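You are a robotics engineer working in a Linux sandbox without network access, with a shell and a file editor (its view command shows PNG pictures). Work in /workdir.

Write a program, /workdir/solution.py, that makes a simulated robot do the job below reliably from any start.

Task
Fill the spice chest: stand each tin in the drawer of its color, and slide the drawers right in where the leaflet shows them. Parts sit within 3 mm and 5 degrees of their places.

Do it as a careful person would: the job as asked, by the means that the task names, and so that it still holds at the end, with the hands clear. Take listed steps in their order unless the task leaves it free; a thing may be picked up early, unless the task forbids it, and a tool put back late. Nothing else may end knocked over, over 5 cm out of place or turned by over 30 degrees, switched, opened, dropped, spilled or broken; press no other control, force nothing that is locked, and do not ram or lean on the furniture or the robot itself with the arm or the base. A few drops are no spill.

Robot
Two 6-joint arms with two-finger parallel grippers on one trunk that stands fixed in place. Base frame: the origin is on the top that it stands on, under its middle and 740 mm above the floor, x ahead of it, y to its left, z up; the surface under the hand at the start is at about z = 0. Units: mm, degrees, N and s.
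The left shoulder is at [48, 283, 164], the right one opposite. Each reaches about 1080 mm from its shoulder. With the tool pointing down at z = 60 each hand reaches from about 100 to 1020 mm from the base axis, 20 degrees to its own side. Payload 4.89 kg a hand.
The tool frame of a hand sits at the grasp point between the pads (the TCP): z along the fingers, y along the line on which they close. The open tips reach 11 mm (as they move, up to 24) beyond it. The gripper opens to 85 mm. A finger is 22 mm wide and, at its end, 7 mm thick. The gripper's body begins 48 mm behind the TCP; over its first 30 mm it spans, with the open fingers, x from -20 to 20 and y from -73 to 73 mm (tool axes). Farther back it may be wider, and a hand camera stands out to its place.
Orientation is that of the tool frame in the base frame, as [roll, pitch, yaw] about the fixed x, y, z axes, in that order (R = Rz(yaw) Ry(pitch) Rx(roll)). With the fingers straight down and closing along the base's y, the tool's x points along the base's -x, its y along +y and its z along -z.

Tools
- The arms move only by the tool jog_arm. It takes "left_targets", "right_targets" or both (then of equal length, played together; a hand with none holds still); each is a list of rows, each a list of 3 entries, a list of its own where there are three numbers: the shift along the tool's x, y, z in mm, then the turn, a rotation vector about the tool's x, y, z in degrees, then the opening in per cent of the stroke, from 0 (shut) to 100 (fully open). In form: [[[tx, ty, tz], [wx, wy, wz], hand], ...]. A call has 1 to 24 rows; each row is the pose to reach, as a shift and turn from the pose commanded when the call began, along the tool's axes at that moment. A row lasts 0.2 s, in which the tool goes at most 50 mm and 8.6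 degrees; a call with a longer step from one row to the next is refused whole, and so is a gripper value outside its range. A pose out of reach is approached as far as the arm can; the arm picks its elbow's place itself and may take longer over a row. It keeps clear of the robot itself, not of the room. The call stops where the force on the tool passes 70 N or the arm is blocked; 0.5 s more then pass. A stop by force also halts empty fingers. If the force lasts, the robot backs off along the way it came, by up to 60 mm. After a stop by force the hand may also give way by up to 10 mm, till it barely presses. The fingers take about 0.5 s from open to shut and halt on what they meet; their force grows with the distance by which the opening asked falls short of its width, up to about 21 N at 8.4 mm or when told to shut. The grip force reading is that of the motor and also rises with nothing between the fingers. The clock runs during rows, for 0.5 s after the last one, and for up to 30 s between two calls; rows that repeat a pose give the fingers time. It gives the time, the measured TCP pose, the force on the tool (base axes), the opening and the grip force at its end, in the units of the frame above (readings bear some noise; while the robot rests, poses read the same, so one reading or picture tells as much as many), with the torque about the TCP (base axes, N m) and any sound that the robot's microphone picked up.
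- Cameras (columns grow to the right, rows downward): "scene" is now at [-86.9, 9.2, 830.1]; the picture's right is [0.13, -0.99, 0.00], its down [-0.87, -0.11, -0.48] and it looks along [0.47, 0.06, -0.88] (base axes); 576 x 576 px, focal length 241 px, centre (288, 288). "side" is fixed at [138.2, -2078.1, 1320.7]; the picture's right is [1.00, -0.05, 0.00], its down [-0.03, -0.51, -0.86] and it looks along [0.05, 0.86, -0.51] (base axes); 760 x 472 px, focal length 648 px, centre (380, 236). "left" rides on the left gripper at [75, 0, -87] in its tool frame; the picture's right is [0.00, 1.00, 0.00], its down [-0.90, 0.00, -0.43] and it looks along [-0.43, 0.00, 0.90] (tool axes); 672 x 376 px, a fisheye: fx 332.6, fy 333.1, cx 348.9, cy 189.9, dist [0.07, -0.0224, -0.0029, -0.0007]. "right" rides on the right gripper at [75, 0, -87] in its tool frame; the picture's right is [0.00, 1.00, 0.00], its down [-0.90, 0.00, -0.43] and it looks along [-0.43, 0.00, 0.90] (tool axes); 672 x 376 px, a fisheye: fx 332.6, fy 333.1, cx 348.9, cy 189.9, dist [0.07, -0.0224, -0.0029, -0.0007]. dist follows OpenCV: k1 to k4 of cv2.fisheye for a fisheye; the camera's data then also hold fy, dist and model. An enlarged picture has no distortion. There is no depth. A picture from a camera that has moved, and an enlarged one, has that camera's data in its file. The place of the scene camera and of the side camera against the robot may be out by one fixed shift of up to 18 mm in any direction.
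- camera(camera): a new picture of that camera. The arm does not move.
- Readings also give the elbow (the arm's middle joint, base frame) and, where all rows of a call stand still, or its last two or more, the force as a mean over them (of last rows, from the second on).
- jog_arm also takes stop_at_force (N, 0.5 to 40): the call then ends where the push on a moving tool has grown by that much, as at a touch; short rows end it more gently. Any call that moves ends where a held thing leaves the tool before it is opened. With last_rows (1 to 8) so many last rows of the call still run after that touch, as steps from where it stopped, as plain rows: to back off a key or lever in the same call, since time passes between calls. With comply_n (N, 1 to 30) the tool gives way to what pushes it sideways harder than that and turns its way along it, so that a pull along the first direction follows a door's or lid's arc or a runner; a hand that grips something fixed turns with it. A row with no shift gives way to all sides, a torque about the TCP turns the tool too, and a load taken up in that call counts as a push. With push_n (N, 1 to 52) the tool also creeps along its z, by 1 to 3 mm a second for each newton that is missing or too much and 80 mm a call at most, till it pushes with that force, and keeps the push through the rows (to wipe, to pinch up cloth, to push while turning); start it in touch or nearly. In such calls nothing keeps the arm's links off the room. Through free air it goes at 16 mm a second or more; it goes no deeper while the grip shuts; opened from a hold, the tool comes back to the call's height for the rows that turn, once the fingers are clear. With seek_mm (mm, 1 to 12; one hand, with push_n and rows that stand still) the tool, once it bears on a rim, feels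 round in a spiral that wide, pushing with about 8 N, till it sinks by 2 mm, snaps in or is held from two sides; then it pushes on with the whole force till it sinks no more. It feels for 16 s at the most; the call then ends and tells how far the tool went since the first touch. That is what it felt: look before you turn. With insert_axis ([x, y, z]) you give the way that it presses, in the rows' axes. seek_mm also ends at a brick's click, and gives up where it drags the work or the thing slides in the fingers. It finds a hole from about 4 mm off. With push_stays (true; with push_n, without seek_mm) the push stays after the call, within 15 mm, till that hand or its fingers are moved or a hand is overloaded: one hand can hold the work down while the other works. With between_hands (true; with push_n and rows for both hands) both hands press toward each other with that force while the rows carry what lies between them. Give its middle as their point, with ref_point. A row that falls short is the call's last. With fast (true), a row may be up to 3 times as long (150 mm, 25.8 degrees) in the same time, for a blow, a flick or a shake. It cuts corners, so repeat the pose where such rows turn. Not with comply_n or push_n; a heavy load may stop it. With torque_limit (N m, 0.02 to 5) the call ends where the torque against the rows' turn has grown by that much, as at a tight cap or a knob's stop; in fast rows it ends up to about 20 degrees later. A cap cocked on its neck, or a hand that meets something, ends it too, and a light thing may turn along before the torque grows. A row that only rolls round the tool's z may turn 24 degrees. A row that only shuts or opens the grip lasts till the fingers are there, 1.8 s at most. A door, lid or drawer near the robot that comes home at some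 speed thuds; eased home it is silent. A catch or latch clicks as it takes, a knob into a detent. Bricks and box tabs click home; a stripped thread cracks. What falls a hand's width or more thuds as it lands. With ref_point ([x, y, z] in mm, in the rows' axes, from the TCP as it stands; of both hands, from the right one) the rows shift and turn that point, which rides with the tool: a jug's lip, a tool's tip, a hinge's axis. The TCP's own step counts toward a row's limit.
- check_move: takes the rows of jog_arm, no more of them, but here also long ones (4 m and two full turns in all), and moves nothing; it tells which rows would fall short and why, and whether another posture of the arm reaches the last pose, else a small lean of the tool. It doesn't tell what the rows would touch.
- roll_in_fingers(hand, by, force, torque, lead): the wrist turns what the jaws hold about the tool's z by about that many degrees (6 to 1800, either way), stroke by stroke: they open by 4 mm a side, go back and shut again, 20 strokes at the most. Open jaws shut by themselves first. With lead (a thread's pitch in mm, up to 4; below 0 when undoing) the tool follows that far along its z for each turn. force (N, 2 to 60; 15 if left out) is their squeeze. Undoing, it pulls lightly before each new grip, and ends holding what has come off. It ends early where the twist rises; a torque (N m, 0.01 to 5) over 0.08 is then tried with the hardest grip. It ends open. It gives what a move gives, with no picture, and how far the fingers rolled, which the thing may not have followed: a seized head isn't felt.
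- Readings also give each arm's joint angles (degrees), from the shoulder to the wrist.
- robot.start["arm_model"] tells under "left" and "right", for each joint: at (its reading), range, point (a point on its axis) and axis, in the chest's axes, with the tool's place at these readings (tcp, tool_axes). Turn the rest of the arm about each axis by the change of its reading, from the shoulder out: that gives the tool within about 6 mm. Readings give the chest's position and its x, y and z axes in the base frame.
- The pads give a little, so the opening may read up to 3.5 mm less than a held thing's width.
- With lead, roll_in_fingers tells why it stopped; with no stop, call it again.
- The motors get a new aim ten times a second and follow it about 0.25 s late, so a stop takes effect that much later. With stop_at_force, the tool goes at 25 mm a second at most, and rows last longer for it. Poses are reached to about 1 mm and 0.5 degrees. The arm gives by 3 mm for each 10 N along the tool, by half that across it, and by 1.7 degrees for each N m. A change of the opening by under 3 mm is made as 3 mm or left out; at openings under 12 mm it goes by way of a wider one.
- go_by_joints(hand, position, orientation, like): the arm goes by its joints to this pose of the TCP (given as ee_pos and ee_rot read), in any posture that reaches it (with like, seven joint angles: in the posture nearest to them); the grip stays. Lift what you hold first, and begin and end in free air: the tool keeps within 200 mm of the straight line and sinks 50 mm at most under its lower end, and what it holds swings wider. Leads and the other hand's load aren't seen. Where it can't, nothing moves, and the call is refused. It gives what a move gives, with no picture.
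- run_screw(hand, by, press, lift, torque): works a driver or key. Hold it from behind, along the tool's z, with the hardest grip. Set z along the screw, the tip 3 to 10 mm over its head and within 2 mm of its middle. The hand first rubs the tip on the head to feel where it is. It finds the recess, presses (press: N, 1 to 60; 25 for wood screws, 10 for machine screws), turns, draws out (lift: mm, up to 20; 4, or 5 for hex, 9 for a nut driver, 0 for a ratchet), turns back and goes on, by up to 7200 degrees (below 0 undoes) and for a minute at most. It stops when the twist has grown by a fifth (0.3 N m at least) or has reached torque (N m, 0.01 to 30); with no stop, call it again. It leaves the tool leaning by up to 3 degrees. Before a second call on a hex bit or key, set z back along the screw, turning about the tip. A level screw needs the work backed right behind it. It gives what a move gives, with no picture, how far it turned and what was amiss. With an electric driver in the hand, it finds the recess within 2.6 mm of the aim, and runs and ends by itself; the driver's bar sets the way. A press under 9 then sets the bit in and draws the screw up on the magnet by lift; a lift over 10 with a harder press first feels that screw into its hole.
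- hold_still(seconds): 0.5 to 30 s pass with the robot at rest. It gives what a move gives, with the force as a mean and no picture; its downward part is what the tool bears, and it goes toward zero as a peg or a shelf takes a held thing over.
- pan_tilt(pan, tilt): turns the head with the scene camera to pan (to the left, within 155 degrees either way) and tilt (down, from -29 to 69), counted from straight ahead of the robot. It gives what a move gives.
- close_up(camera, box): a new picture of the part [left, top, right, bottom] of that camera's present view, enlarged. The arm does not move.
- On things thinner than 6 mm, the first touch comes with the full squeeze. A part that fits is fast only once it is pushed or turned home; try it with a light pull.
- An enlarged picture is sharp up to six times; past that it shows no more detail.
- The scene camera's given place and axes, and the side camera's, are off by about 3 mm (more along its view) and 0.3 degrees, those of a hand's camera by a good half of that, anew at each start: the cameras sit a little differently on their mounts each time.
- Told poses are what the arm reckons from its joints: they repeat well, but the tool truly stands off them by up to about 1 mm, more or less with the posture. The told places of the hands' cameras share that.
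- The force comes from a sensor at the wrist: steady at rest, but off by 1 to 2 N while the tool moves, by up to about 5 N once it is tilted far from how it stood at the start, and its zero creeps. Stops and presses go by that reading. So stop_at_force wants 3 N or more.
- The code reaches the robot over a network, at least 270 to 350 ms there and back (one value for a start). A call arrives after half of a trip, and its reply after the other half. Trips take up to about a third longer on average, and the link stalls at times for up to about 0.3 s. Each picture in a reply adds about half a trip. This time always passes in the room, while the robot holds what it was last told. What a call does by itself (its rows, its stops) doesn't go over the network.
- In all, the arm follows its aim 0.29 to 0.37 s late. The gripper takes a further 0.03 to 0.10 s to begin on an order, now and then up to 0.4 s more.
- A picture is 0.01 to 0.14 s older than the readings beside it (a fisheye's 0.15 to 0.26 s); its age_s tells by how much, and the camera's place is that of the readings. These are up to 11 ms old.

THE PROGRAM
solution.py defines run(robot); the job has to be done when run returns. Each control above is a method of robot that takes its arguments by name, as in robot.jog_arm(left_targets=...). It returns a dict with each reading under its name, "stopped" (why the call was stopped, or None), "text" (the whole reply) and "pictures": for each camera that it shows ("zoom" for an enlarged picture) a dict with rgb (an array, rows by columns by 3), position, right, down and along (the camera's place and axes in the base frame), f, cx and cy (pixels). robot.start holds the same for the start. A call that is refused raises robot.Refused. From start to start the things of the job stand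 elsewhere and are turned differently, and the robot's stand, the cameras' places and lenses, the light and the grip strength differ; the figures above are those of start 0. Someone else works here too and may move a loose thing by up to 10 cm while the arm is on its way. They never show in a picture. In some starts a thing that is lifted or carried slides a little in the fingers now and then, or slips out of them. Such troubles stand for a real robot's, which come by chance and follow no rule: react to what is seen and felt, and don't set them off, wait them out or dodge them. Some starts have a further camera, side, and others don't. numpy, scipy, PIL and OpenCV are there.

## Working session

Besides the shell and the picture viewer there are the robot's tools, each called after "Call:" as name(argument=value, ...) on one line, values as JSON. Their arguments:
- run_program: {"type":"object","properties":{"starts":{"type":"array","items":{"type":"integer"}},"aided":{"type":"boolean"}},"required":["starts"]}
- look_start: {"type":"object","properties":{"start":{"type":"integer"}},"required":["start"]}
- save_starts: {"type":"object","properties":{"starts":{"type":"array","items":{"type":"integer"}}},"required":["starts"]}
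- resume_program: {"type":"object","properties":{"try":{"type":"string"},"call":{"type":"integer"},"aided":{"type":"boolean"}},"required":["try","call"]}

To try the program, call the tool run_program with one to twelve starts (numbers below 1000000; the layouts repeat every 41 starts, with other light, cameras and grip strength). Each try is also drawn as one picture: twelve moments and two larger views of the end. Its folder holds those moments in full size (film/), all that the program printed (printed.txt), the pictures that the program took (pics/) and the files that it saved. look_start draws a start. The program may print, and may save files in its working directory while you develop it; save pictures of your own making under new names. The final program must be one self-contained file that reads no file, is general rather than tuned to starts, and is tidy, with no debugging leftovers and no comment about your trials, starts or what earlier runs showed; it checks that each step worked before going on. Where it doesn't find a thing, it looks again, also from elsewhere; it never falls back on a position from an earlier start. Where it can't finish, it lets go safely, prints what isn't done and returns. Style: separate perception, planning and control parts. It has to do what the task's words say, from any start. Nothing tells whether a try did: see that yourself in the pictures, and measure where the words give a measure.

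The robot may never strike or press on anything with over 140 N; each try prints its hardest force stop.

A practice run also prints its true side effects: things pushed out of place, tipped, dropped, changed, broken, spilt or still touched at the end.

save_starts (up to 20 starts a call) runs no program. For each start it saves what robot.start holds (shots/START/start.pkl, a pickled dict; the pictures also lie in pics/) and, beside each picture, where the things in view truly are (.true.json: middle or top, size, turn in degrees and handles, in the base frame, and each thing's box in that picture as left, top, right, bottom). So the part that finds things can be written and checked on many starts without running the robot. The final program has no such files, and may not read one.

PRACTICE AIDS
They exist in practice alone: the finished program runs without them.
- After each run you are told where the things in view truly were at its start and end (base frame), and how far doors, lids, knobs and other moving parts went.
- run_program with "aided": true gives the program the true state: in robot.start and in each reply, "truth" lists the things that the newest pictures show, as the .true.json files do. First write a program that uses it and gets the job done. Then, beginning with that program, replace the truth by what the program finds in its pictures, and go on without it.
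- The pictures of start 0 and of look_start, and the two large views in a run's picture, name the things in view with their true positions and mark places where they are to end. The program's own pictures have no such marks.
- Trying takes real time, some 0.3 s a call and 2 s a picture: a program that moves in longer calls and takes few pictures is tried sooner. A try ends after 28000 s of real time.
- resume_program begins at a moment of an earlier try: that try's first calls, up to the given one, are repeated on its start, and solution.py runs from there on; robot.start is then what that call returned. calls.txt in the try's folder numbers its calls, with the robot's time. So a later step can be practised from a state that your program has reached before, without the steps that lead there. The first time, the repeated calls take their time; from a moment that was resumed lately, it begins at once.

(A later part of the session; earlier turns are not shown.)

View /tmp/o.png

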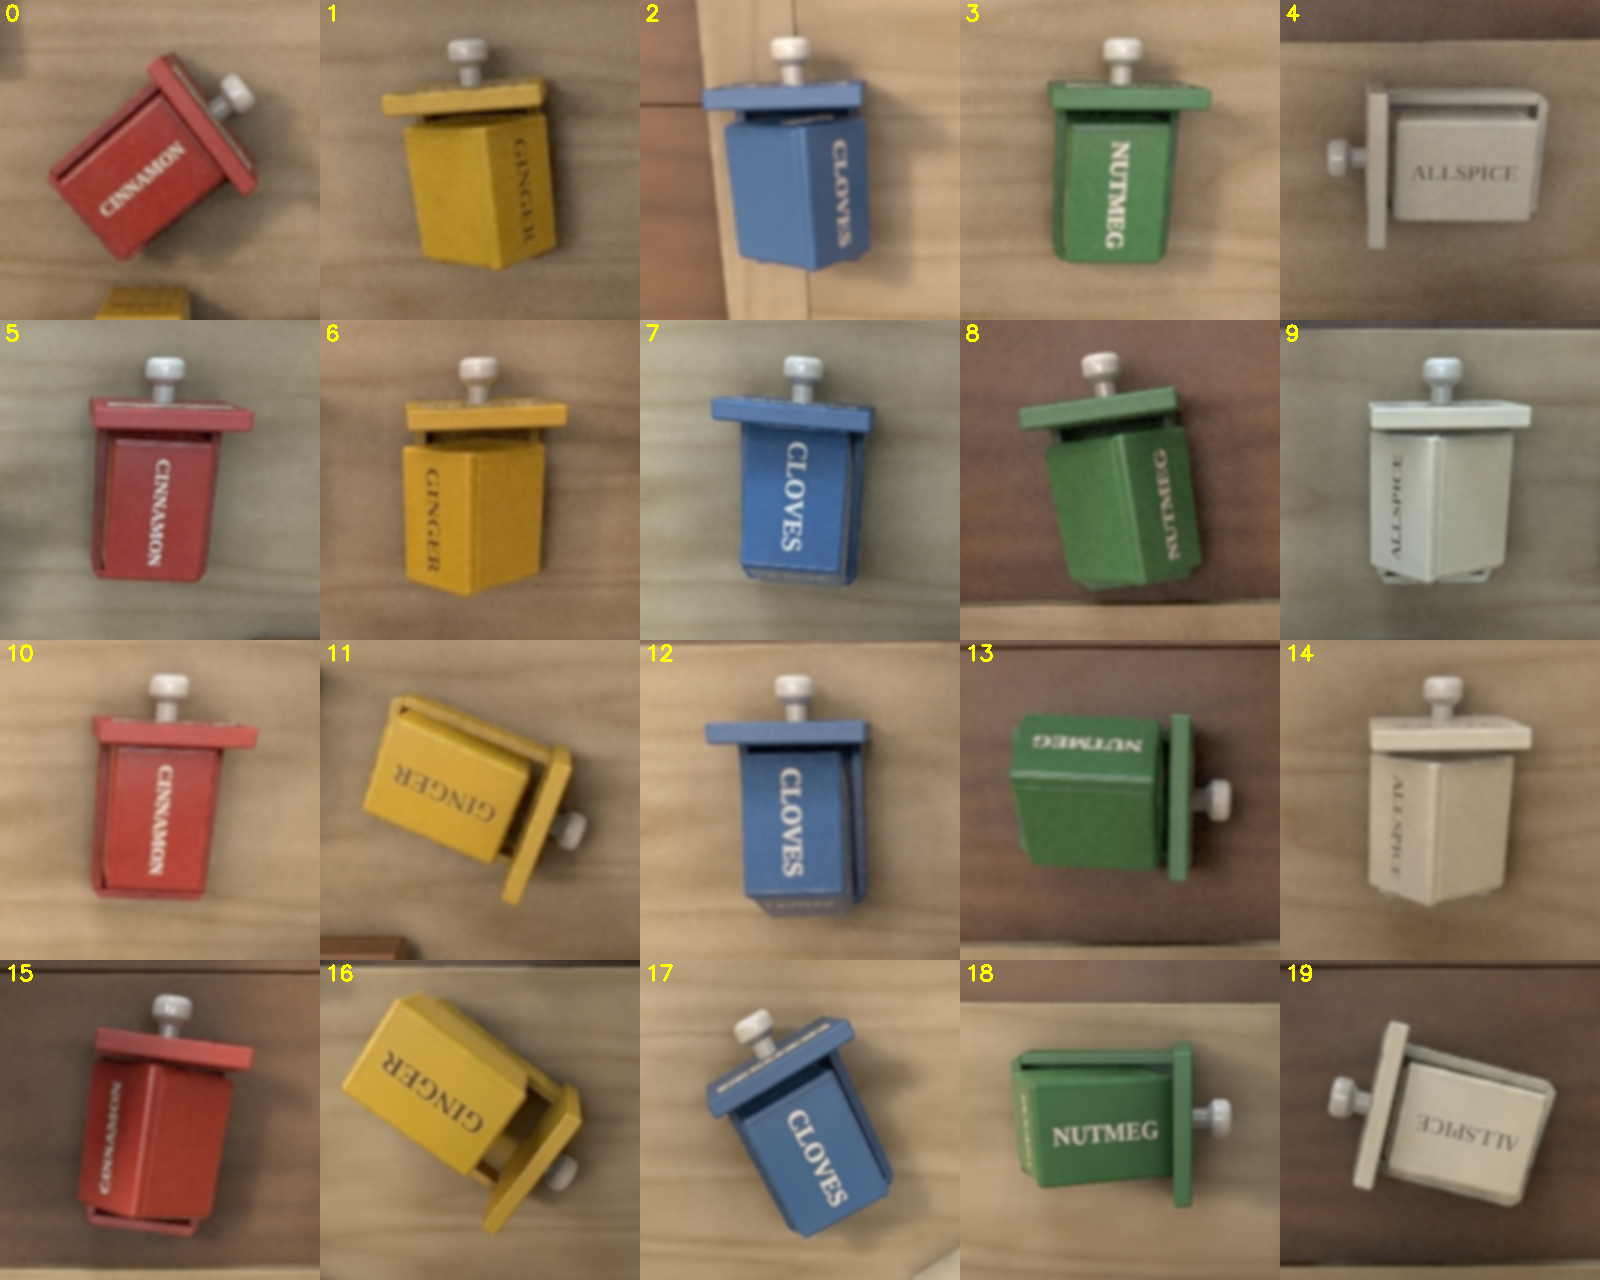

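```bash
cd /workdir && show(){ f=runs/025_start$1/log.txt; n=$(grep -n DROP $f | sed -n $2p | cut -d: -f1); sed -n "$n,+400p" $f | grep -v " jog " | sed 's/  */ /g; s/, /,/g' | cut -c1-125 | head -$3; echo; }; show 6021 2 30; show 6024 2 22; show 6024 3 22; show 6029 3 22
```

```text
[135|295] DROP [2.5,-8.1,6.5]
[137|298] PRINT Yellow tin: practice drop.
[142|304] LOOK #29 1.4s held=None
[142|304] yellow tin q-1.00 [265.0,251.0,42.0] d [2.4,10.0,-2.8] 55.6 err [-0.5,-0.6,-2.8] yaw 0.1 tilt 55.4/55
[142|304] MOVE yellow drawer right -> [429.0,310.0,14.0] w57.0 c14 lean 0
[145|314] LOOK #30 0.2s held=None
[145|314] yellow drawer q0.95 [253.0,251.0,43.0] d [3.5,1.5,-0.0] 4.5 err [0.2,-0.2,-0.5] yaw 0.4 tilt 0.0/0
[151|327] LOOK #31 1.3s held=yellow drawer
[151|327] yellow drawer q0.65 [451.0,310.0,117.0] d [0.2,-0.1,-1.3] 0.4 err [0.1,0.8,-1.7] yaw 0.7 tilt 0.5/1
[154|334] LOOK #32 1.1s held=yellow drawer
[154|334] yellow drawer q0.66 [451.0,311.0,54.0] d [-0.0,-0.0,-0.0] 0.0 err [0.1,0.7,-1.7] yaw 0.7 tilt 0.2/1
[159|343] LOOK #33 2.3s held=None
[159|343] yellow drawer q0.66 [450.0,310.0,43.0] d [-1.0,-0.4,1.0] 1.0 err [-1.2,0.1,-0.5] yaw -0.2 tilt 0.0/0
[159|343] MOVE yellow tin right -> [251.0,70.0,14.0] w54.0 c5 lean 30
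[162|351] LOOK #34 1.8s held=None
[162|351] yellow tin LOST q0.17 [265.0,251.0,42.0] err [-197.5,-58.6,-2.8] yaw 5.1 tilt 55.4/55
[167|361] LOOK #35 5.1s held=None
[167|361] yellow tin q-1.00 [463.0,311.0,43.0] d [198.7,59.3,0.6] 5.8 err [1.2,0.6,-2.3] yaw -0.4 tilt 55.0/55
[167|361] MOVE blue tin right -> [271.0,270.0,14.0] w38.0 c0 lean 0
[170|374] LOOK #36 0.3s held=None
[170|374] blue tin q0.77 [412.0,208.0,36.0] d [-0.3,-0.7,-0.0] 0.5 err [-0.6,-0.6,0.0] yaw 0.1 tilt 0.0/0
[176|387] LOOK #37 1.6s held=blue tin
[176|387] blue tin q0.85 [271.0,272.0,111.0] d [0.3,0.5,-0.5] 0.1 err [-0.5,-0.3,-1.1] yaw 0.7 tilt 0.5/0
[179|394] LOOK #38 0.9s held=blue tin
[179|394] blue tin q0.88 [270.0,270.0,47.0] d [0.1,0.2,-0.5] 0.2 err [-0.9,-0.3,-0.9] yaw 0.2 tilt 0.2/0
[184|403] LOOK #39 0.1s held=None
[184|403] blue tin q0.91 [272.0,270.0,34.0] d [0.2,0.3,-1.5] 2.0 err [-0.5,0.4,-2.4] yaw 0.0 tilt 2.1/0
[184|403] MOVE yellow drawer right -> [252.0,381.0,14.0] w57.0 c14 lean 0
[187|413] LOOK #40 1.1s held=None
[187|413] yellow drawer q0.86 [450.0,309.0,43.0] d [0.5,-1.0,-0.0] 0.4 err [-0.7,-0.9,-0.5] yaw 0.2 tilt 0.0/0

[186|402] DROP [2.7,9.0,24.9]
[188|405] PRINT Yellow tin: practice drop.
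[193|411] LOOK #38 3.0s held=None
[193|411] yellow tin q-1.00 [264.0,344.0,44.0] d [0.9,-15.3,-0.8] 50.0 err [-0.6,0.2,-0.8] yaw 0.1 tilt 49.8/51
[193|411] PRINT No way was found to go on with the yellow drawer.
[201|431] LOOK #39 1.0s held=None
[201|431] cream tin q0.75 [401.0,-84.0,36.0] d [-3.7,3.5,5.4] 2.2 err [0.3,-0.2,-0.0] yaw -0.6 tilt 0.0/0
[205|438] LOOK #40 0.3s held=None
[209|443] LOOK #41 0.4s held=None
[209|443] PRINT No way was found to go on with the yellow drawer.
[218|466] LOOK #42 1.3s held=None
[222|472] LOOK #43 0.4s held=None
[226|477] LOOK #44 0.3s held=None
[226|477] PRINT No way was found to go on with the yellow drawer.
[226|477] MOVE blue drawer right -> [230.0,-10.0,14.0] w6.8 c12 lean 0
[230|495] LOOK #45 0.1s held=None
[230|495] blue drawer q0.93 [173.0,-164.0,40.0] d [-0.4,-0.4,2.3] 0.4 err [-0.3,-0.5,0.8] yaw -2.2 tilt 17.0/17
[237|515] PRINT Blue drawer: the blue drawer slipped out of the fingers.
[242|521] LOOK #46 0.4s held=None
[242|521] blue drawer q-1.00 [200.0,-16.0,42.0] d [-21.6,-1.3,-2.5] 13.6 err [-0.1,0.4,-0.5] yaw 0.4 tilt 0.0/0
[242|521] MOVE blue drawer right -> [230.0,-10.0,14.0] w49.8 c0 lean 0
[245|528] LOOK #47 0.1s held=None

[273|586] DROP [7.5,-2.8,16.3]
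[275|589] PRINT Blue tin: practice drop.
[280|595] LOOK #54 5.9s held=None
[280|595] blue drawer q0.68 [248.0,-7.0,43.0] d [-3.0,2.4,-0.0] 4.4 err [-0.7,-0.5,-0.5] yaw -0.5 tilt 0.0/0
[280|595] blue tin q-1.00 [261.0,-10.0,40.0] d [-7.3,2.4,-5.0] 4.2 err [0.2,-3.0,-8.0] yaw -0.5 tilt 0.0/23
[280|595] MOVE blue tin left -> blue drawer w38.0 c1 lean 0
[284|612] LOOK #55 0.2s held=None
[284|612] blue tin q0.70 [261.0,-8.0,40.0] d [0.1,1.8,0.0] 0.0 err [0.4,-1.1,-8.0] yaw -0.5 tilt 0.0/23
[290|624] LOOK #56 1.0s held=blue tin
[290|624] blue drawer q0.88 [248.0,-8.0,43.0] d [0.0,-0.4,0.0] 0.1 err [0.3,0.1,-0.5] yaw 0.4 tilt 0.0/0
[290|624] blue tin q0.87 [292.0,-11.0,136.0] d [-1.1,0.0,5.0] 21.8 err [-0.7,-0.0,-0.2] yaw 0.5 tilt 22.3/23
[290|624] PRINT Blue tin: the blue tin cannot go where it was meant to.
[290|624] MOVE blue tin left -> [251.0,130.0,14.0] w38.0 c0.0 lean 22
[292|628] LOOK #57 0.1s held=blue tin
[292|628] blue tin q0.91 [251.0,131.0,112.0] d [-0.1,0.0,0.0] 0.2 err [-0.3,-0.5,0.2] yaw 0.2 tilt 0.1/1
[295|633] LOOK #58 0.1s held=blue tin
[295|633] blue tin q0.91 [251.0,130.0,48.0] d [0.1,-0.0,-0.1] 0.3 err [0.1,-0.2,0.2] yaw 0.2 tilt 0.7/1
[300|641] LOOK #59 0.1s held=None
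[300|641] blue tin q0.96 [252.0,130.0,36.0] d [0.4,-0.1,-0.0] 0.1 err [0.2,-0.2,0.2] yaw 0.3 tilt 0.0/0
[300|641] MOVE blue tin left -> blue drawer w38.0 c1 lean 0
[302|644] LOOK #60 0.1s held=None
[302|644] blue tin q0.91 [252.0,130.0,36.0] d [-0.2,0.2,-0.0] 0.1 err [-0.1,-0.0,0.2] yaw 0.2 tilt 0.0/0

[214|470] DROP [11.6,-3.3,20.2]
[216|474] PRINT Blue tin: practice drop.
[222|485] LOOK #44 1.9s held=None
[222|485] blue drawer q0.71 [245.0,-60.0,43.0] d [-5.5,-0.3,-0.0] 0.5 err [-0.9,0.3,-0.5] yaw 0.5 tilt 0.0/0
[222|485] blue tin q-1.00 [251.0,-61.0,40.0] d [-21.2,1.5,-5.0] 179.5 err [-10.6,-0.9,-9.0] yaw -0.5 tilt 0.0/26
[222|485] MOVE blue tin right -> blue drawer w38.0 c1 lean 0
[225|491] LOOK #45 0.2s held=None
[225|491] blue tin q0.67 [258.0,-59.0,40.0] d [6.9,2.3,0.0] 0.0 err [-3.8,1.4,-9.0] yaw -0.5 tilt 0.0/26
[231|503] LOOK #46 0.4s held=blue tin
[231|503] blue drawer q0.90 [246.0,-60.0,43.0] d [0.7,-0.0,0.0] 0.1 err [-1.2,0.2,-0.5] yaw 0.4 tilt 0.0/0
[231|503] blue tin q0.92 [295.0,-59.0,139.0] d [3.9,0.0,7.7] 23.0 err [-0.3,0.2,-1.5] yaw -0.1 tilt 23.0/25
[231|503] PRINT Blue tin: the blue tin cannot go where it was meant to.
[231|503] MOVE blue tin right -> [270.0,20.0,14.0] w38.0 c0.0 lean 23
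[233|507] LOOK #47 0.2s held=blue tin
[233|507] blue tin q0.88 [270.0,20.0,112.0] d [0.2,-0.0,-0.4] 0.0 err [-0.6,-0.1,-1.2] yaw 0.0 tilt 0.3/3
[236|512] LOOK #48 0.1s held=blue tin
[236|512] blue tin q0.89 [271.0,19.0,45.0] d [0.7,-0.0,-3.4] 0.2 err [-0.2,0.3,-2.1] yaw 0.0 tilt 0.3/1
[241|521] LOOK #49 0.2s held=None
[241|521] blue tin q0.94 [269.0,20.0,36.0] d [-1.1,-0.0,1.9] 0.3 err [-0.9,-0.2,0.0] yaw 0.2 tilt 0.0/0
[241|521] MOVE blue tin left -> blue drawer w38.0 c1 lean 0
[244|530] LOOK #50 1.2s held=None
[244|530] blue tin q0.84 [278.0,18.0,20.0] d [8.6,-1.8,-16.5] 6.4 err [7.7,-2.0,-16.4] yaw 1.2 tilt 6.3/0
```

```bash
cd /workdir && wc -l src/*.py && cat build.sh && ls dev
```

```text
    17 src/00_head.py
   140 src/10_geometry.py
   230 src/20_models.py
   340 src/30_views.py
   494 src/35_finding.py
   170 src/40_routes.py
   435 src/50_moves.py
    87 src/60_control.py
   417 src/70_job.py
  2330 total
#!/bin/bash
cd /workdir; cat src/*.py > solution.py
[ "$1" = final ] || cat dev/hook.py >> solution.py
python3 -c "import ast;ast.parse(open('solution.py').read())" && wc -l solution.py
chq.py
collect.py
d1.py
d2.py
d3.py
d4.py
d5.py
d6.py
dims.py
dims2.py
dims3.py
dims_edges.py
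drops.py
ed.py
ex1.py
ex2.py
explore_base.py
fake.py
final_021.py
final_024.py
first.py
held.py
hook.py
hook_drop.py
intray.py
jumps.py
kin.py
kin0.py
leave.py
leave2.py
lib.py
pads.py
pfit.py
probe.py
raw.py
regress.py
rep.py
seat.py
seat2.py
seat3.py
seat4.py
sheet.py
sim.py
simn.py
simr.py
src_024
stat1.py
tboard.py
theld.py
top.py
trep.py
tsurvey.py
util.py
why.py
```

```bash
cd /workdir && cat src/00_head.py src/10_geometry.py src/20_models.py
```

```text
"""Fill the spice chest: each tin into the drawer of its colour, each drawer into its bay.

The file has five parts: geometry, models, perception, planning and control; the job
itself is put together from them at the end. Units are mm, degrees and N. A pose is a
4 x 4 matrix in the robot's base frame.
"""
import contextlib
import copy
import functools
import itertools
from dataclasses import dataclass, field

import cv2
import numpy as np
from numpy.lib.stride_tricks import sliding_window_view
from scipy.spatial.transform import Rotation


# ======================================================================================
# Geometry
# ======================================================================================

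X, Y, Z = np.eye(3)


def unit(v):
    return v / (np.sqrt(dot(v, v))[..., None] + 1e-12)


def dot(a, b):
    return np.einsum("...i,...i->...", a, b)


def turn(vector):
    """Rotation matrix of a rotation vector in degrees."""
    return Rotation.from_rotvec(np.asarray(vector, float), degrees=True).as_matrix()


def turn_vector(rot):
    return Rotation.from_matrix(rot).as_rotvec(degrees=True)


def frame(rot=None, pos=(0, 0, 0)):
    pose = np.eye(4)
    pose[:3, 3] = pos
    if rot is not None:
        pose[:3, :3] = rot
    return pose


def inverse(pose):
    return frame(pose[:3, :3].T, -pose[:3, :3].T @ pose[:3, 3])


def apply(pose, points):
    return np.asarray(points, float) @ pose[:3, :3].T + pose[:3, 3]


def shifted(pose, offset):
    """The pose moved along the base axes."""
    return frame(pose[:3, :3], pose[:3, 3] + offset)


def slid(pose, offset):
    """The pose moved along its own axes."""
    return pose @ frame(pos=offset)


def heading(pose):
    return np.degrees(np.arctan2(pose[1, 0], pose[0, 0]))


def tilt(pose):
    return np.degrees(np.arccos(np.clip(pose[2, 2], -1, 1)))


def apart(a, b):
    """Distance and angle between two poses."""
    cosine = (np.trace(a[:3, :3].T @ b[:3, :3]) - 1) / 2
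    return np.linalg.norm(a[:3, 3] - b[:3, 3]), np.degrees(np.arccos(np.clip(cosine, -1, 1)))


def close(a, b, distance, angle):
    return bool(np.all(np.less(apart(a, b), (distance, angle))))


def least_turn(a, b):
    """The smallest rotation that takes direction a to direction b."""
    axis = np.cross(a, b)
    return turn(unit(axis) * np.degrees(np.arctan2(np.linalg.norm(axis), a @ b)))


def lattice(*axes):
    return np.stack(np.meshgrid(*axes, indexing="ij"), -1).reshape(-1, len(axes)).astype(float)


class Boxes:
    """A set of oriented boxes."""

    def __init__(self, centre, axes, half):
        self.centre, self.axes, self.half = centre, axes, half

    @classmethod
    def spanning(cls, spans):
        """From rows that begin (x0, x1, y0, y1, z0, z1)."""
        ends = np.array([s[:6] for s in spans], float).reshape(-1, 3, 2)
        axes = np.tile(np.eye(3), (len(ends), 1, 1))
        return cls(ends.mean(2), axes, np.abs(ends[..., 1] - ends[..., 0]) / 2)

    @classmethod
    def joined(cls, sets):
        sets = [cls.spanning([])] + list(sets)
        return cls(*(np.concatenate([getattr(s, name) for s in sets])
                     for name in ("centre", "axes", "half")))

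    def at(self, pose):
        return Boxes(apply(pose, self.centre), pose[:3, :3] @ self.axes, self.half)

    def grown(self, margin):
        return Boxes(self.centre, self.axes, self.half + margin)

    def where(self, keep):
        return Boxes(self.centre[keep], self.axes[keep], self.half[keep])

    def _local(self, points):
        """Points in the frame of each box: (points, boxes, 3)."""
        flat = points @ self.axes.transpose(1, 0, 2).reshape(3, -1)
        return flat.reshape(len(points), -1, 3) - np.einsum("bi,bij->bj", self.centre, self.axes)

    def distances(self, points):
        """Signed distance from each point to each box."""
        out = np.abs(self._local(points)) - self.half
        deepest = np.maximum(np.maximum(out[..., 0], out[..., 1]), out[..., 2])
        out = np.maximum(out, 0)
        return np.sqrt(dot(out, out)) + np.minimum(deepest, 0)

    def distance(self, points):
        if not len(self.centre) or not len(points):
            return np.full(len(points), np.inf)
        return self.distances(points).min(1)

    def sight(self, eye, points):
        """For the rays from the eye through the points: is a box met before the point, or at all?"""
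        if not len(self.centre) or not len(points):
            return np.zeros((2, len(points)), bool)
        start = self._local(eye[None])
        way = self._local(points) - start + 1e-9
        a, b = (-self.half - start) / way, (self.half - start) / way
        low, high = np.minimum(a, b), np.maximum(a, b)
        enter = np.maximum(np.maximum(low[..., 0], low[..., 1]), low[..., 2])
        leave = np.minimum(np.minimum(high[..., 0], high[..., 1]), high[..., 2])
        met = (enter < leave) & (leave > 0)
        return (met & (enter < 1)).any(1), met.any(1)


NOTHING = Boxes.spanning([])


# ======================================================================================
# Models: the parts, the leaflet's plan and the robot
# ======================================================================================

class Shape:
    """A rigid thing made of boxes, each given as (x0, x1, y0, y1, z0, z1, edge radius).

    `faces` are flat-sided and give the edges that pictures are matched against; `trim` only
    hides things and takes up room. `hull` is the coarse form that has to be kept clear.
    """

    def __init__(self, faces, trim=(), hull=None, spacing=3.0):
        self.faces = Boxes.spanning(faces)
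        self.trim = Boxes.spanning(trim)
        self.boxes = Boxes.joined([self.faces, self.trim])
        self.hull = Boxes.joined([Boxes.spanning(hull or faces), self.trim])
        self.corners = np.concatenate([c + h * lattice(*[(-1, 1)] * 3)
                                       for c, h in zip(self.hull.centre, self.hull.half)])
        self.low, self.high = self.corners.min(0), self.corners.max(0)
        self.middle = (self.low + self.high) / 2
        self.size = np.linalg.norm(self.high - self.low) / 2
        self.spacing, self.girth = spacing, 1.45 * (self.high - self.low).sum()
        self.skin = np.concatenate([self.corners, self._box_edges(self.hull, 10.0)[0]])
        self._find_edges(np.array([f[6] for f in faces], float), spacing)

    @staticmethod
    def _box_edges(boxes, spacing):
        """Points along all box edges, the two face normals there, and their boxes' numbers."""
        rows = []
        for index, (centre, half) in enumerate(zip(boxes.centre, boxes.half)):
            for axis, sign_a, sign_b in itertools.product(range(3), (-1, 1), (-1, 1)):
                along, a, b = np.roll(np.eye(3), -axis, 0) * [[1], [sign_a], [sign_b]]
                count = max(1, round(2 * half[axis] / spacing))
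                for share in (np.arange(count) + 0.5) / count * 2 - 1:
                    rows.append([*(centre + (a + b + share * along) * half), *a, *b, index])
        rows = np.array(rows)
        return rows[:, :3], rows[:, 3:6], rows[:, 6:9], rows[:, 9].astype(int)

    def _find_edges(self, radii, spacing):
        """Keeps the box edges that are edges of the whole thing, outer or inner."""
        points, a, b, index = self._box_edges(self.faces, spacing)

        def filled(direction):
            return self.boxes.distance(points + 0.2 * direction) < 0

        past_a, past_b, past_both = filled(a - b), filled(b - a), filled(a + b)
        outer = ~(past_a | past_b | past_both)
        inner = past_both & (past_a ^ past_b)
        a = np.where((inner & past_a)[:, None], -a, a)
        b = np.where((inner & past_b)[:, None], -b, b)
        keep = outer | inner
        self.radius = (radii[index] * outer)[keep]
        self.normal_a, self.normal_b, self.outer = a[keep], b[keep], outer[keep]
        self.spine = points[keep] - self.radius[:, None] * (self.normal_a + self.normal_b)
        self.tangent = np.cross(self.normal_a, self.normal_b)


# All parts have z up and x along the way that the drawers slide in. A tin's origin is the
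# middle of its foot, a drawer's the middle of the lower back edge of its front plate, and the
# chest's lies under the middle of the front of its plinth.
TIN_LENGTH, TIN_WIDTH, TIN_HEIGHT = 54.0, 38.0, 44.0
TIN = Shape([(-26.7, 26.7, -18.7, 18.7, 0, 38.4, 2.0), (-27, 27, -19, 19, 38.4, 44, 1.5)],
            hull=[(-27, 27, -19, 19, 0, 44)])

TRAY_LENGTH, TRAY_WIDTH, TRAY_HEIGHT = 65.8, 49.8, 21.8
PLATE_THICKNESS, PLATE_SIZE = 6.8, 57.0
KNOB_REACH, KNOB_HEIGHT = 23.0, 22.0
TIN_SEAT, TIN_PLAY = frame(pos=(31, 0, 4)), np.array([3.5, 1.5, 0])
# A tin is stood a little deep in its tray, to allow for lagging while the drawer is pushed.
TIN_AIM = slid(TIN_SEAT, 0.5 * X)
_PLATE = (-6.8, 0, -28.5, 28.5, 0, 57, 1.0)
_TRAY = [(0, 61.8, 20.9, 24.9, 0, 21.8, 0.4), (0, 61.8, -24.9, -20.9, 0, 21.8, 0.4),
         (61.8, 65.8, -22.2, 22.2, 0, 21.8, 0.4), (0, 61.8, -20.9, 20.9, 0, 4, 0)]
_KNOB = [(-23, -15, -7, 7, 15, 29), (-15, -6.8, -4, 4, 18, 26)]
_TRAY_CORNERS = [(61.8, 63.8, -24.3, 24.3, 0, 21.8)]
DRAWER = Shape([_PLATE] + _TRAY, _KNOB + _TRAY_CORNERS,
               hull=[_PLATE, (0, 65.8, -24.9, 24.9, 0, 21.8)])
FULL_DRAWER = Shape([_PLATE, *_TRAY, (4, 58, -19, 19, 4, 48, 1.5)], _KNOB + _TRAY_CORNERS,
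                    hull=[_PLATE, (0, 65.8, -24.9, 24.9, 0, 21.8), (2, 60, -20, 20, 4, 48)])

BAY_PITCH, POST_WIDTH, BAY_HEIGHT = 63.5, 11.6, 51.3


def _tier(front, floor, bays):
    """The posts and the back wall of one row of bays."""
    middles, half, top = (np.arange(bays + 1) - bays / 2) * BAY_PITCH, POST_WIDTH / 2, floor + BAY_HEIGHT
    return ([(front, 156, y - half, y + half, floor, top, 1.0) for y in middles]
            + [(front + 72, 156, middles[0] + half, middles[-1] - half, floor, top, 0)])


CHEST = Shape([(1, 156, -111.6, 111.6, 0, 28, 1.0), (38.6, 156, -103.6, 103.6, 79.3, 91.2, 1.0),
               (78.6, 156, -72, 72, 142.5, 153, 1.0)] + _tier(39.8, 28, 3) + _tier(79.8, 91.2, 2),
              trim=[(146, 156, -70, 70, 153, 166), (146, 156, -40, 40, 166, 186)], spacing=4.0)
BAYS = {"lower left": (38.6, BAY_PITCH, 28), "lower middle": (38.6, 0, 28),
        "lower right": (38.6, -BAY_PITCH, 28),
        "upper left": (78.6, BAY_PITCH / 2, 91.2), "upper right": (78.6, -BAY_PITCH / 2, 91.2)}

# The leaflet's steps in their order.
LEAFLET = {"red": "lower left", "yellow": "lower middle", "blue": "lower right",
           "green": "upper left", "cream": "upper right"}

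BOARD_THICKNESS = 14.0
BOARD = Shape([(-160, 160, -380, 380, 0, BOARD_THICKNESS, 0.5)], spacing=12.0)

FULL_OPENING, FINGER_WIDTH = 85.0, 22.0


# The two finger pads of a fully open hand, in the tool frame.
PADS = Shape([(-x, x, side * y0, side * y1, z0, z1, 0.1) for side in (-1, 1)
              for x, y0, y1, z0, z1 in ((11, 42.4, 44, -26.3, 7.5), (11.3, 44, 49, -26.3, 7.1),
                                        (6, 42.4, 49, 7.5, 11))], spacing=1.5)


def tip_reach(opening):
    """How far the fingertips reach beyond the tool point; they swing forward as they close."""
    return np.sqrt(57.15 ** 2 - (opening / 2 - 5) ** 2) - 32.3


def string_of_balls(a, b, radius, count):
    """Balls (x, y, z, radius) in a row from a to b; a and b may be arrays of points."""
    centres = np.moveaxis(np.linspace(a, b, count), 0, -2)
    return np.concatenate([centres, np.full(centres.shape[:-1] + (1,), radius)], -1)


def balls_at(poses, balls):
    """Balls that are given in a frame, for each of some poses of that frame."""
    placed = np.tile(balls, (len(poses), 1, 1))
    placed[..., :3] = balls[:, :3] @ poses[:, :3, :3].transpose(0, 2, 1) + poses[:, None, :3, 3]
    return placed


@functools.cache
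def hand_balls(opening):
    """The gripper with its camera as balls in the tool frame."""
    y, tip = opening / 2, tip_reach(opening)
    crank = (49 + 0.12 * opening, -63 - 0.28 * opening)
    finger = [string_of_balls((x, y + 3.3, tip - 3), (x, y + 3.3, tip - 35), 3.4, 7)
              for x in (-8, 0, 8)]
    for side in (-1, 1):
        finger += [string_of_balls((5 * side, y + 9.5, tip - 10), (5 * side, y + 9.5, tip - 40), 3.6, 5),
                   string_of_balls((6 * side, y + 10, tip - 47), (6 * side, y + 24, tip - 51), 8.5, 2),
                   string_of_balls((6 * side, y + 25, tip - 60), (6 * side, crank[0] + 4, crank[1]), 8.5, 3),
                   string_of_balls((13 * side, y + 7.5, tip - 44.5), (13 * side, 13, -77), 6.7, 7)]
    finger = np.concatenate(finger)
    rim = [(26 * np.cos(a), 26 * np.sin(a), -114, 13) for a in np.arange(8) * np.pi / 4]
    return np.concatenate([
        finger, finger * (1, -1, 1, 1), rim,
        string_of_balls((0, -14, -68), (0, 14, -68), 20, 2),
        string_of_balls((0, -24, -88), (0, 24, -88), 20, 3),
        string_of_balls((0, 0, -138), (0, 0, -213), 41, 4),
        string_of_balls((-43, -9, -94), (-43, 9, -94), 14, 2),
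        string_of_balls((-43, -9, -112), (-43, 9, -112), 14, 2),
        [(52, 0, -117, 11), (81, 0, -100, 21)]])


class Arm:
    """Kinematics and bulk of one arm; `side` is 1 for the left one and -1 for the right one."""

    UPPER, FORE, SHOULDER_OFFSET, WRIST_OFFSET, WRIST, TOOL = 425., 392., 138., 134., 100., 242.
    LOW = np.array([-165, -90, 14, -60, 25, -170])
    HIGH = np.array([165, 105, 159, 265, 155, 170])

    def __init__(self, name, side):
        self.name, self.side = name, side
        self.base = np.array([60, 420 * side, 164.0])
        self.column = np.concatenate([
            string_of_balls(self.base - 120 * Z, self.base + 10 * Z, 74, 5),
            [(*self.base[:2], 0, 82)]])

    def _solve(self, poses):
        s, tool_x, tool_z = self.side, poses[:, :3, 0], poses[:, :3, 2]
        centre = poses[:, :3, 3] - self.TOOL * tool_z - self.base
        with np.errstate(invalid="ignore"):
            swing = (np.arctan2(centre[:, 1], centre[:, 0])
                     + s * np.arcsin(self.WRIST_OFFSET / np.hypot(centre[:, 0], centre[:, 1])))
            out = np.stack([np.cos(swing), np.sin(swing), 0 * swing], -1)
            left = np.cross(Z, out)
            link = unit(np.cross(tool_z, left))
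            wrist = centre - self.WRIST * link
            u, v = dot(wrist, out), wrist[:, 2]
            elbow = np.arccos((u * u + v * v - self.UPPER ** 2 - self.FORE ** 2)
                              / (2 * self.UPPER * self.FORE))
        lift = np.arctan2(u, v) - np.arctan2(self.FORE * np.sin(elbow),
                                             self.UPPER + self.FORE * np.cos(elbow))
        joints = np.degrees([-s * swing, lift, elbow,
                             lift + elbow + np.arctan2(link[:, 2], dot(link, out)),
                             np.arccos(np.clip(-s * dot(tool_z, left), -1, 1)),
                             s * np.arctan2(dot(tool_x, np.cross(tool_z, link)), -dot(tool_x, link))])
        knee = self.UPPER * (np.sin(lift)[:, None] * out + np.cos(lift)[:, None] * Z)
        return joints.T, -s * left, self.base + knee, self.base + wrist, self.base + centre

    def joints(self, poses):
        return self._solve(np.reshape(poses, (-1, 4, 4)))[0]

    def reaches(self, poses, spare):
        """Which poses leave each joint `spare` degrees, and a stretched elbow four times as many."""
        joints, low = self.joints(poses), self.LOW + spare * np.array([1, 1, 4, 1, 1, 1])
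        return ((joints > low) & (joints < self.HIGH - spare)).all(1)

    def links(self, poses):
        """Balls for the shoulder with the upper arm, for the forearm and for the wrist."""
        _, inward, knee, wrist, centre = self._solve(np.reshape(poses, (-1, 4, 4)))
        offset = self.SHOULDER_OFFSET * inward
        upper = [string_of_balls(self.base + 0.4 * offset, self.base + 1.05 * offset, 64, 3),
                 string_of_balls(self.base + offset, knee + offset, 53, 10)]
        fore = [string_of_balls(knee + offset, knee, 62, 3),
                string_of_balls(knee, wrist - 0.92 * offset, 46, 9)]
        hand = [string_of_balls(wrist - offset, wrist + 0.1 * offset, 45, 4),
                string_of_balls(wrist, centre, 45, 3)]
        return [np.concatenate(part, 1) for part in (upper, fore, hand)]

    def balls(self, pose, opening):
        """The whole arm in one posture."""
        parts = [balls_at(pose[None], hand_balls(round(opening))), *self.links(pose)]
        return np.concatenate([self.column] + [part[0] for part in parts])


ARMS = {"left": Arm("left", 1), "right": Arm("right", -1)}

# The mast between the arms, with the head camera on top, and its foot.
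MAST = np.concatenate([string_of_balls((0, 0, 100), (-170, 0, 780), 24, 22), [(-110, 0, 850, 80)]])
MAST_FOOT = Boxes.spanning([(-50, 50, -50, 50, 0, 85), (-120, 76, -29, 29, 80, 104)])
MAST_FOOT_BALLS = np.array([(0, 0, 15, 50), (45, 0, 90, 30)])


def pointing_down(x, y, z, yaw=0.0):
    """Tool pose with the fingers straight down; at yaw 0 the camera is on the robot's side."""
    return frame(turn(yaw * Z) @ np.diag([-1.0, 1, -1]), (x, y, z))
```

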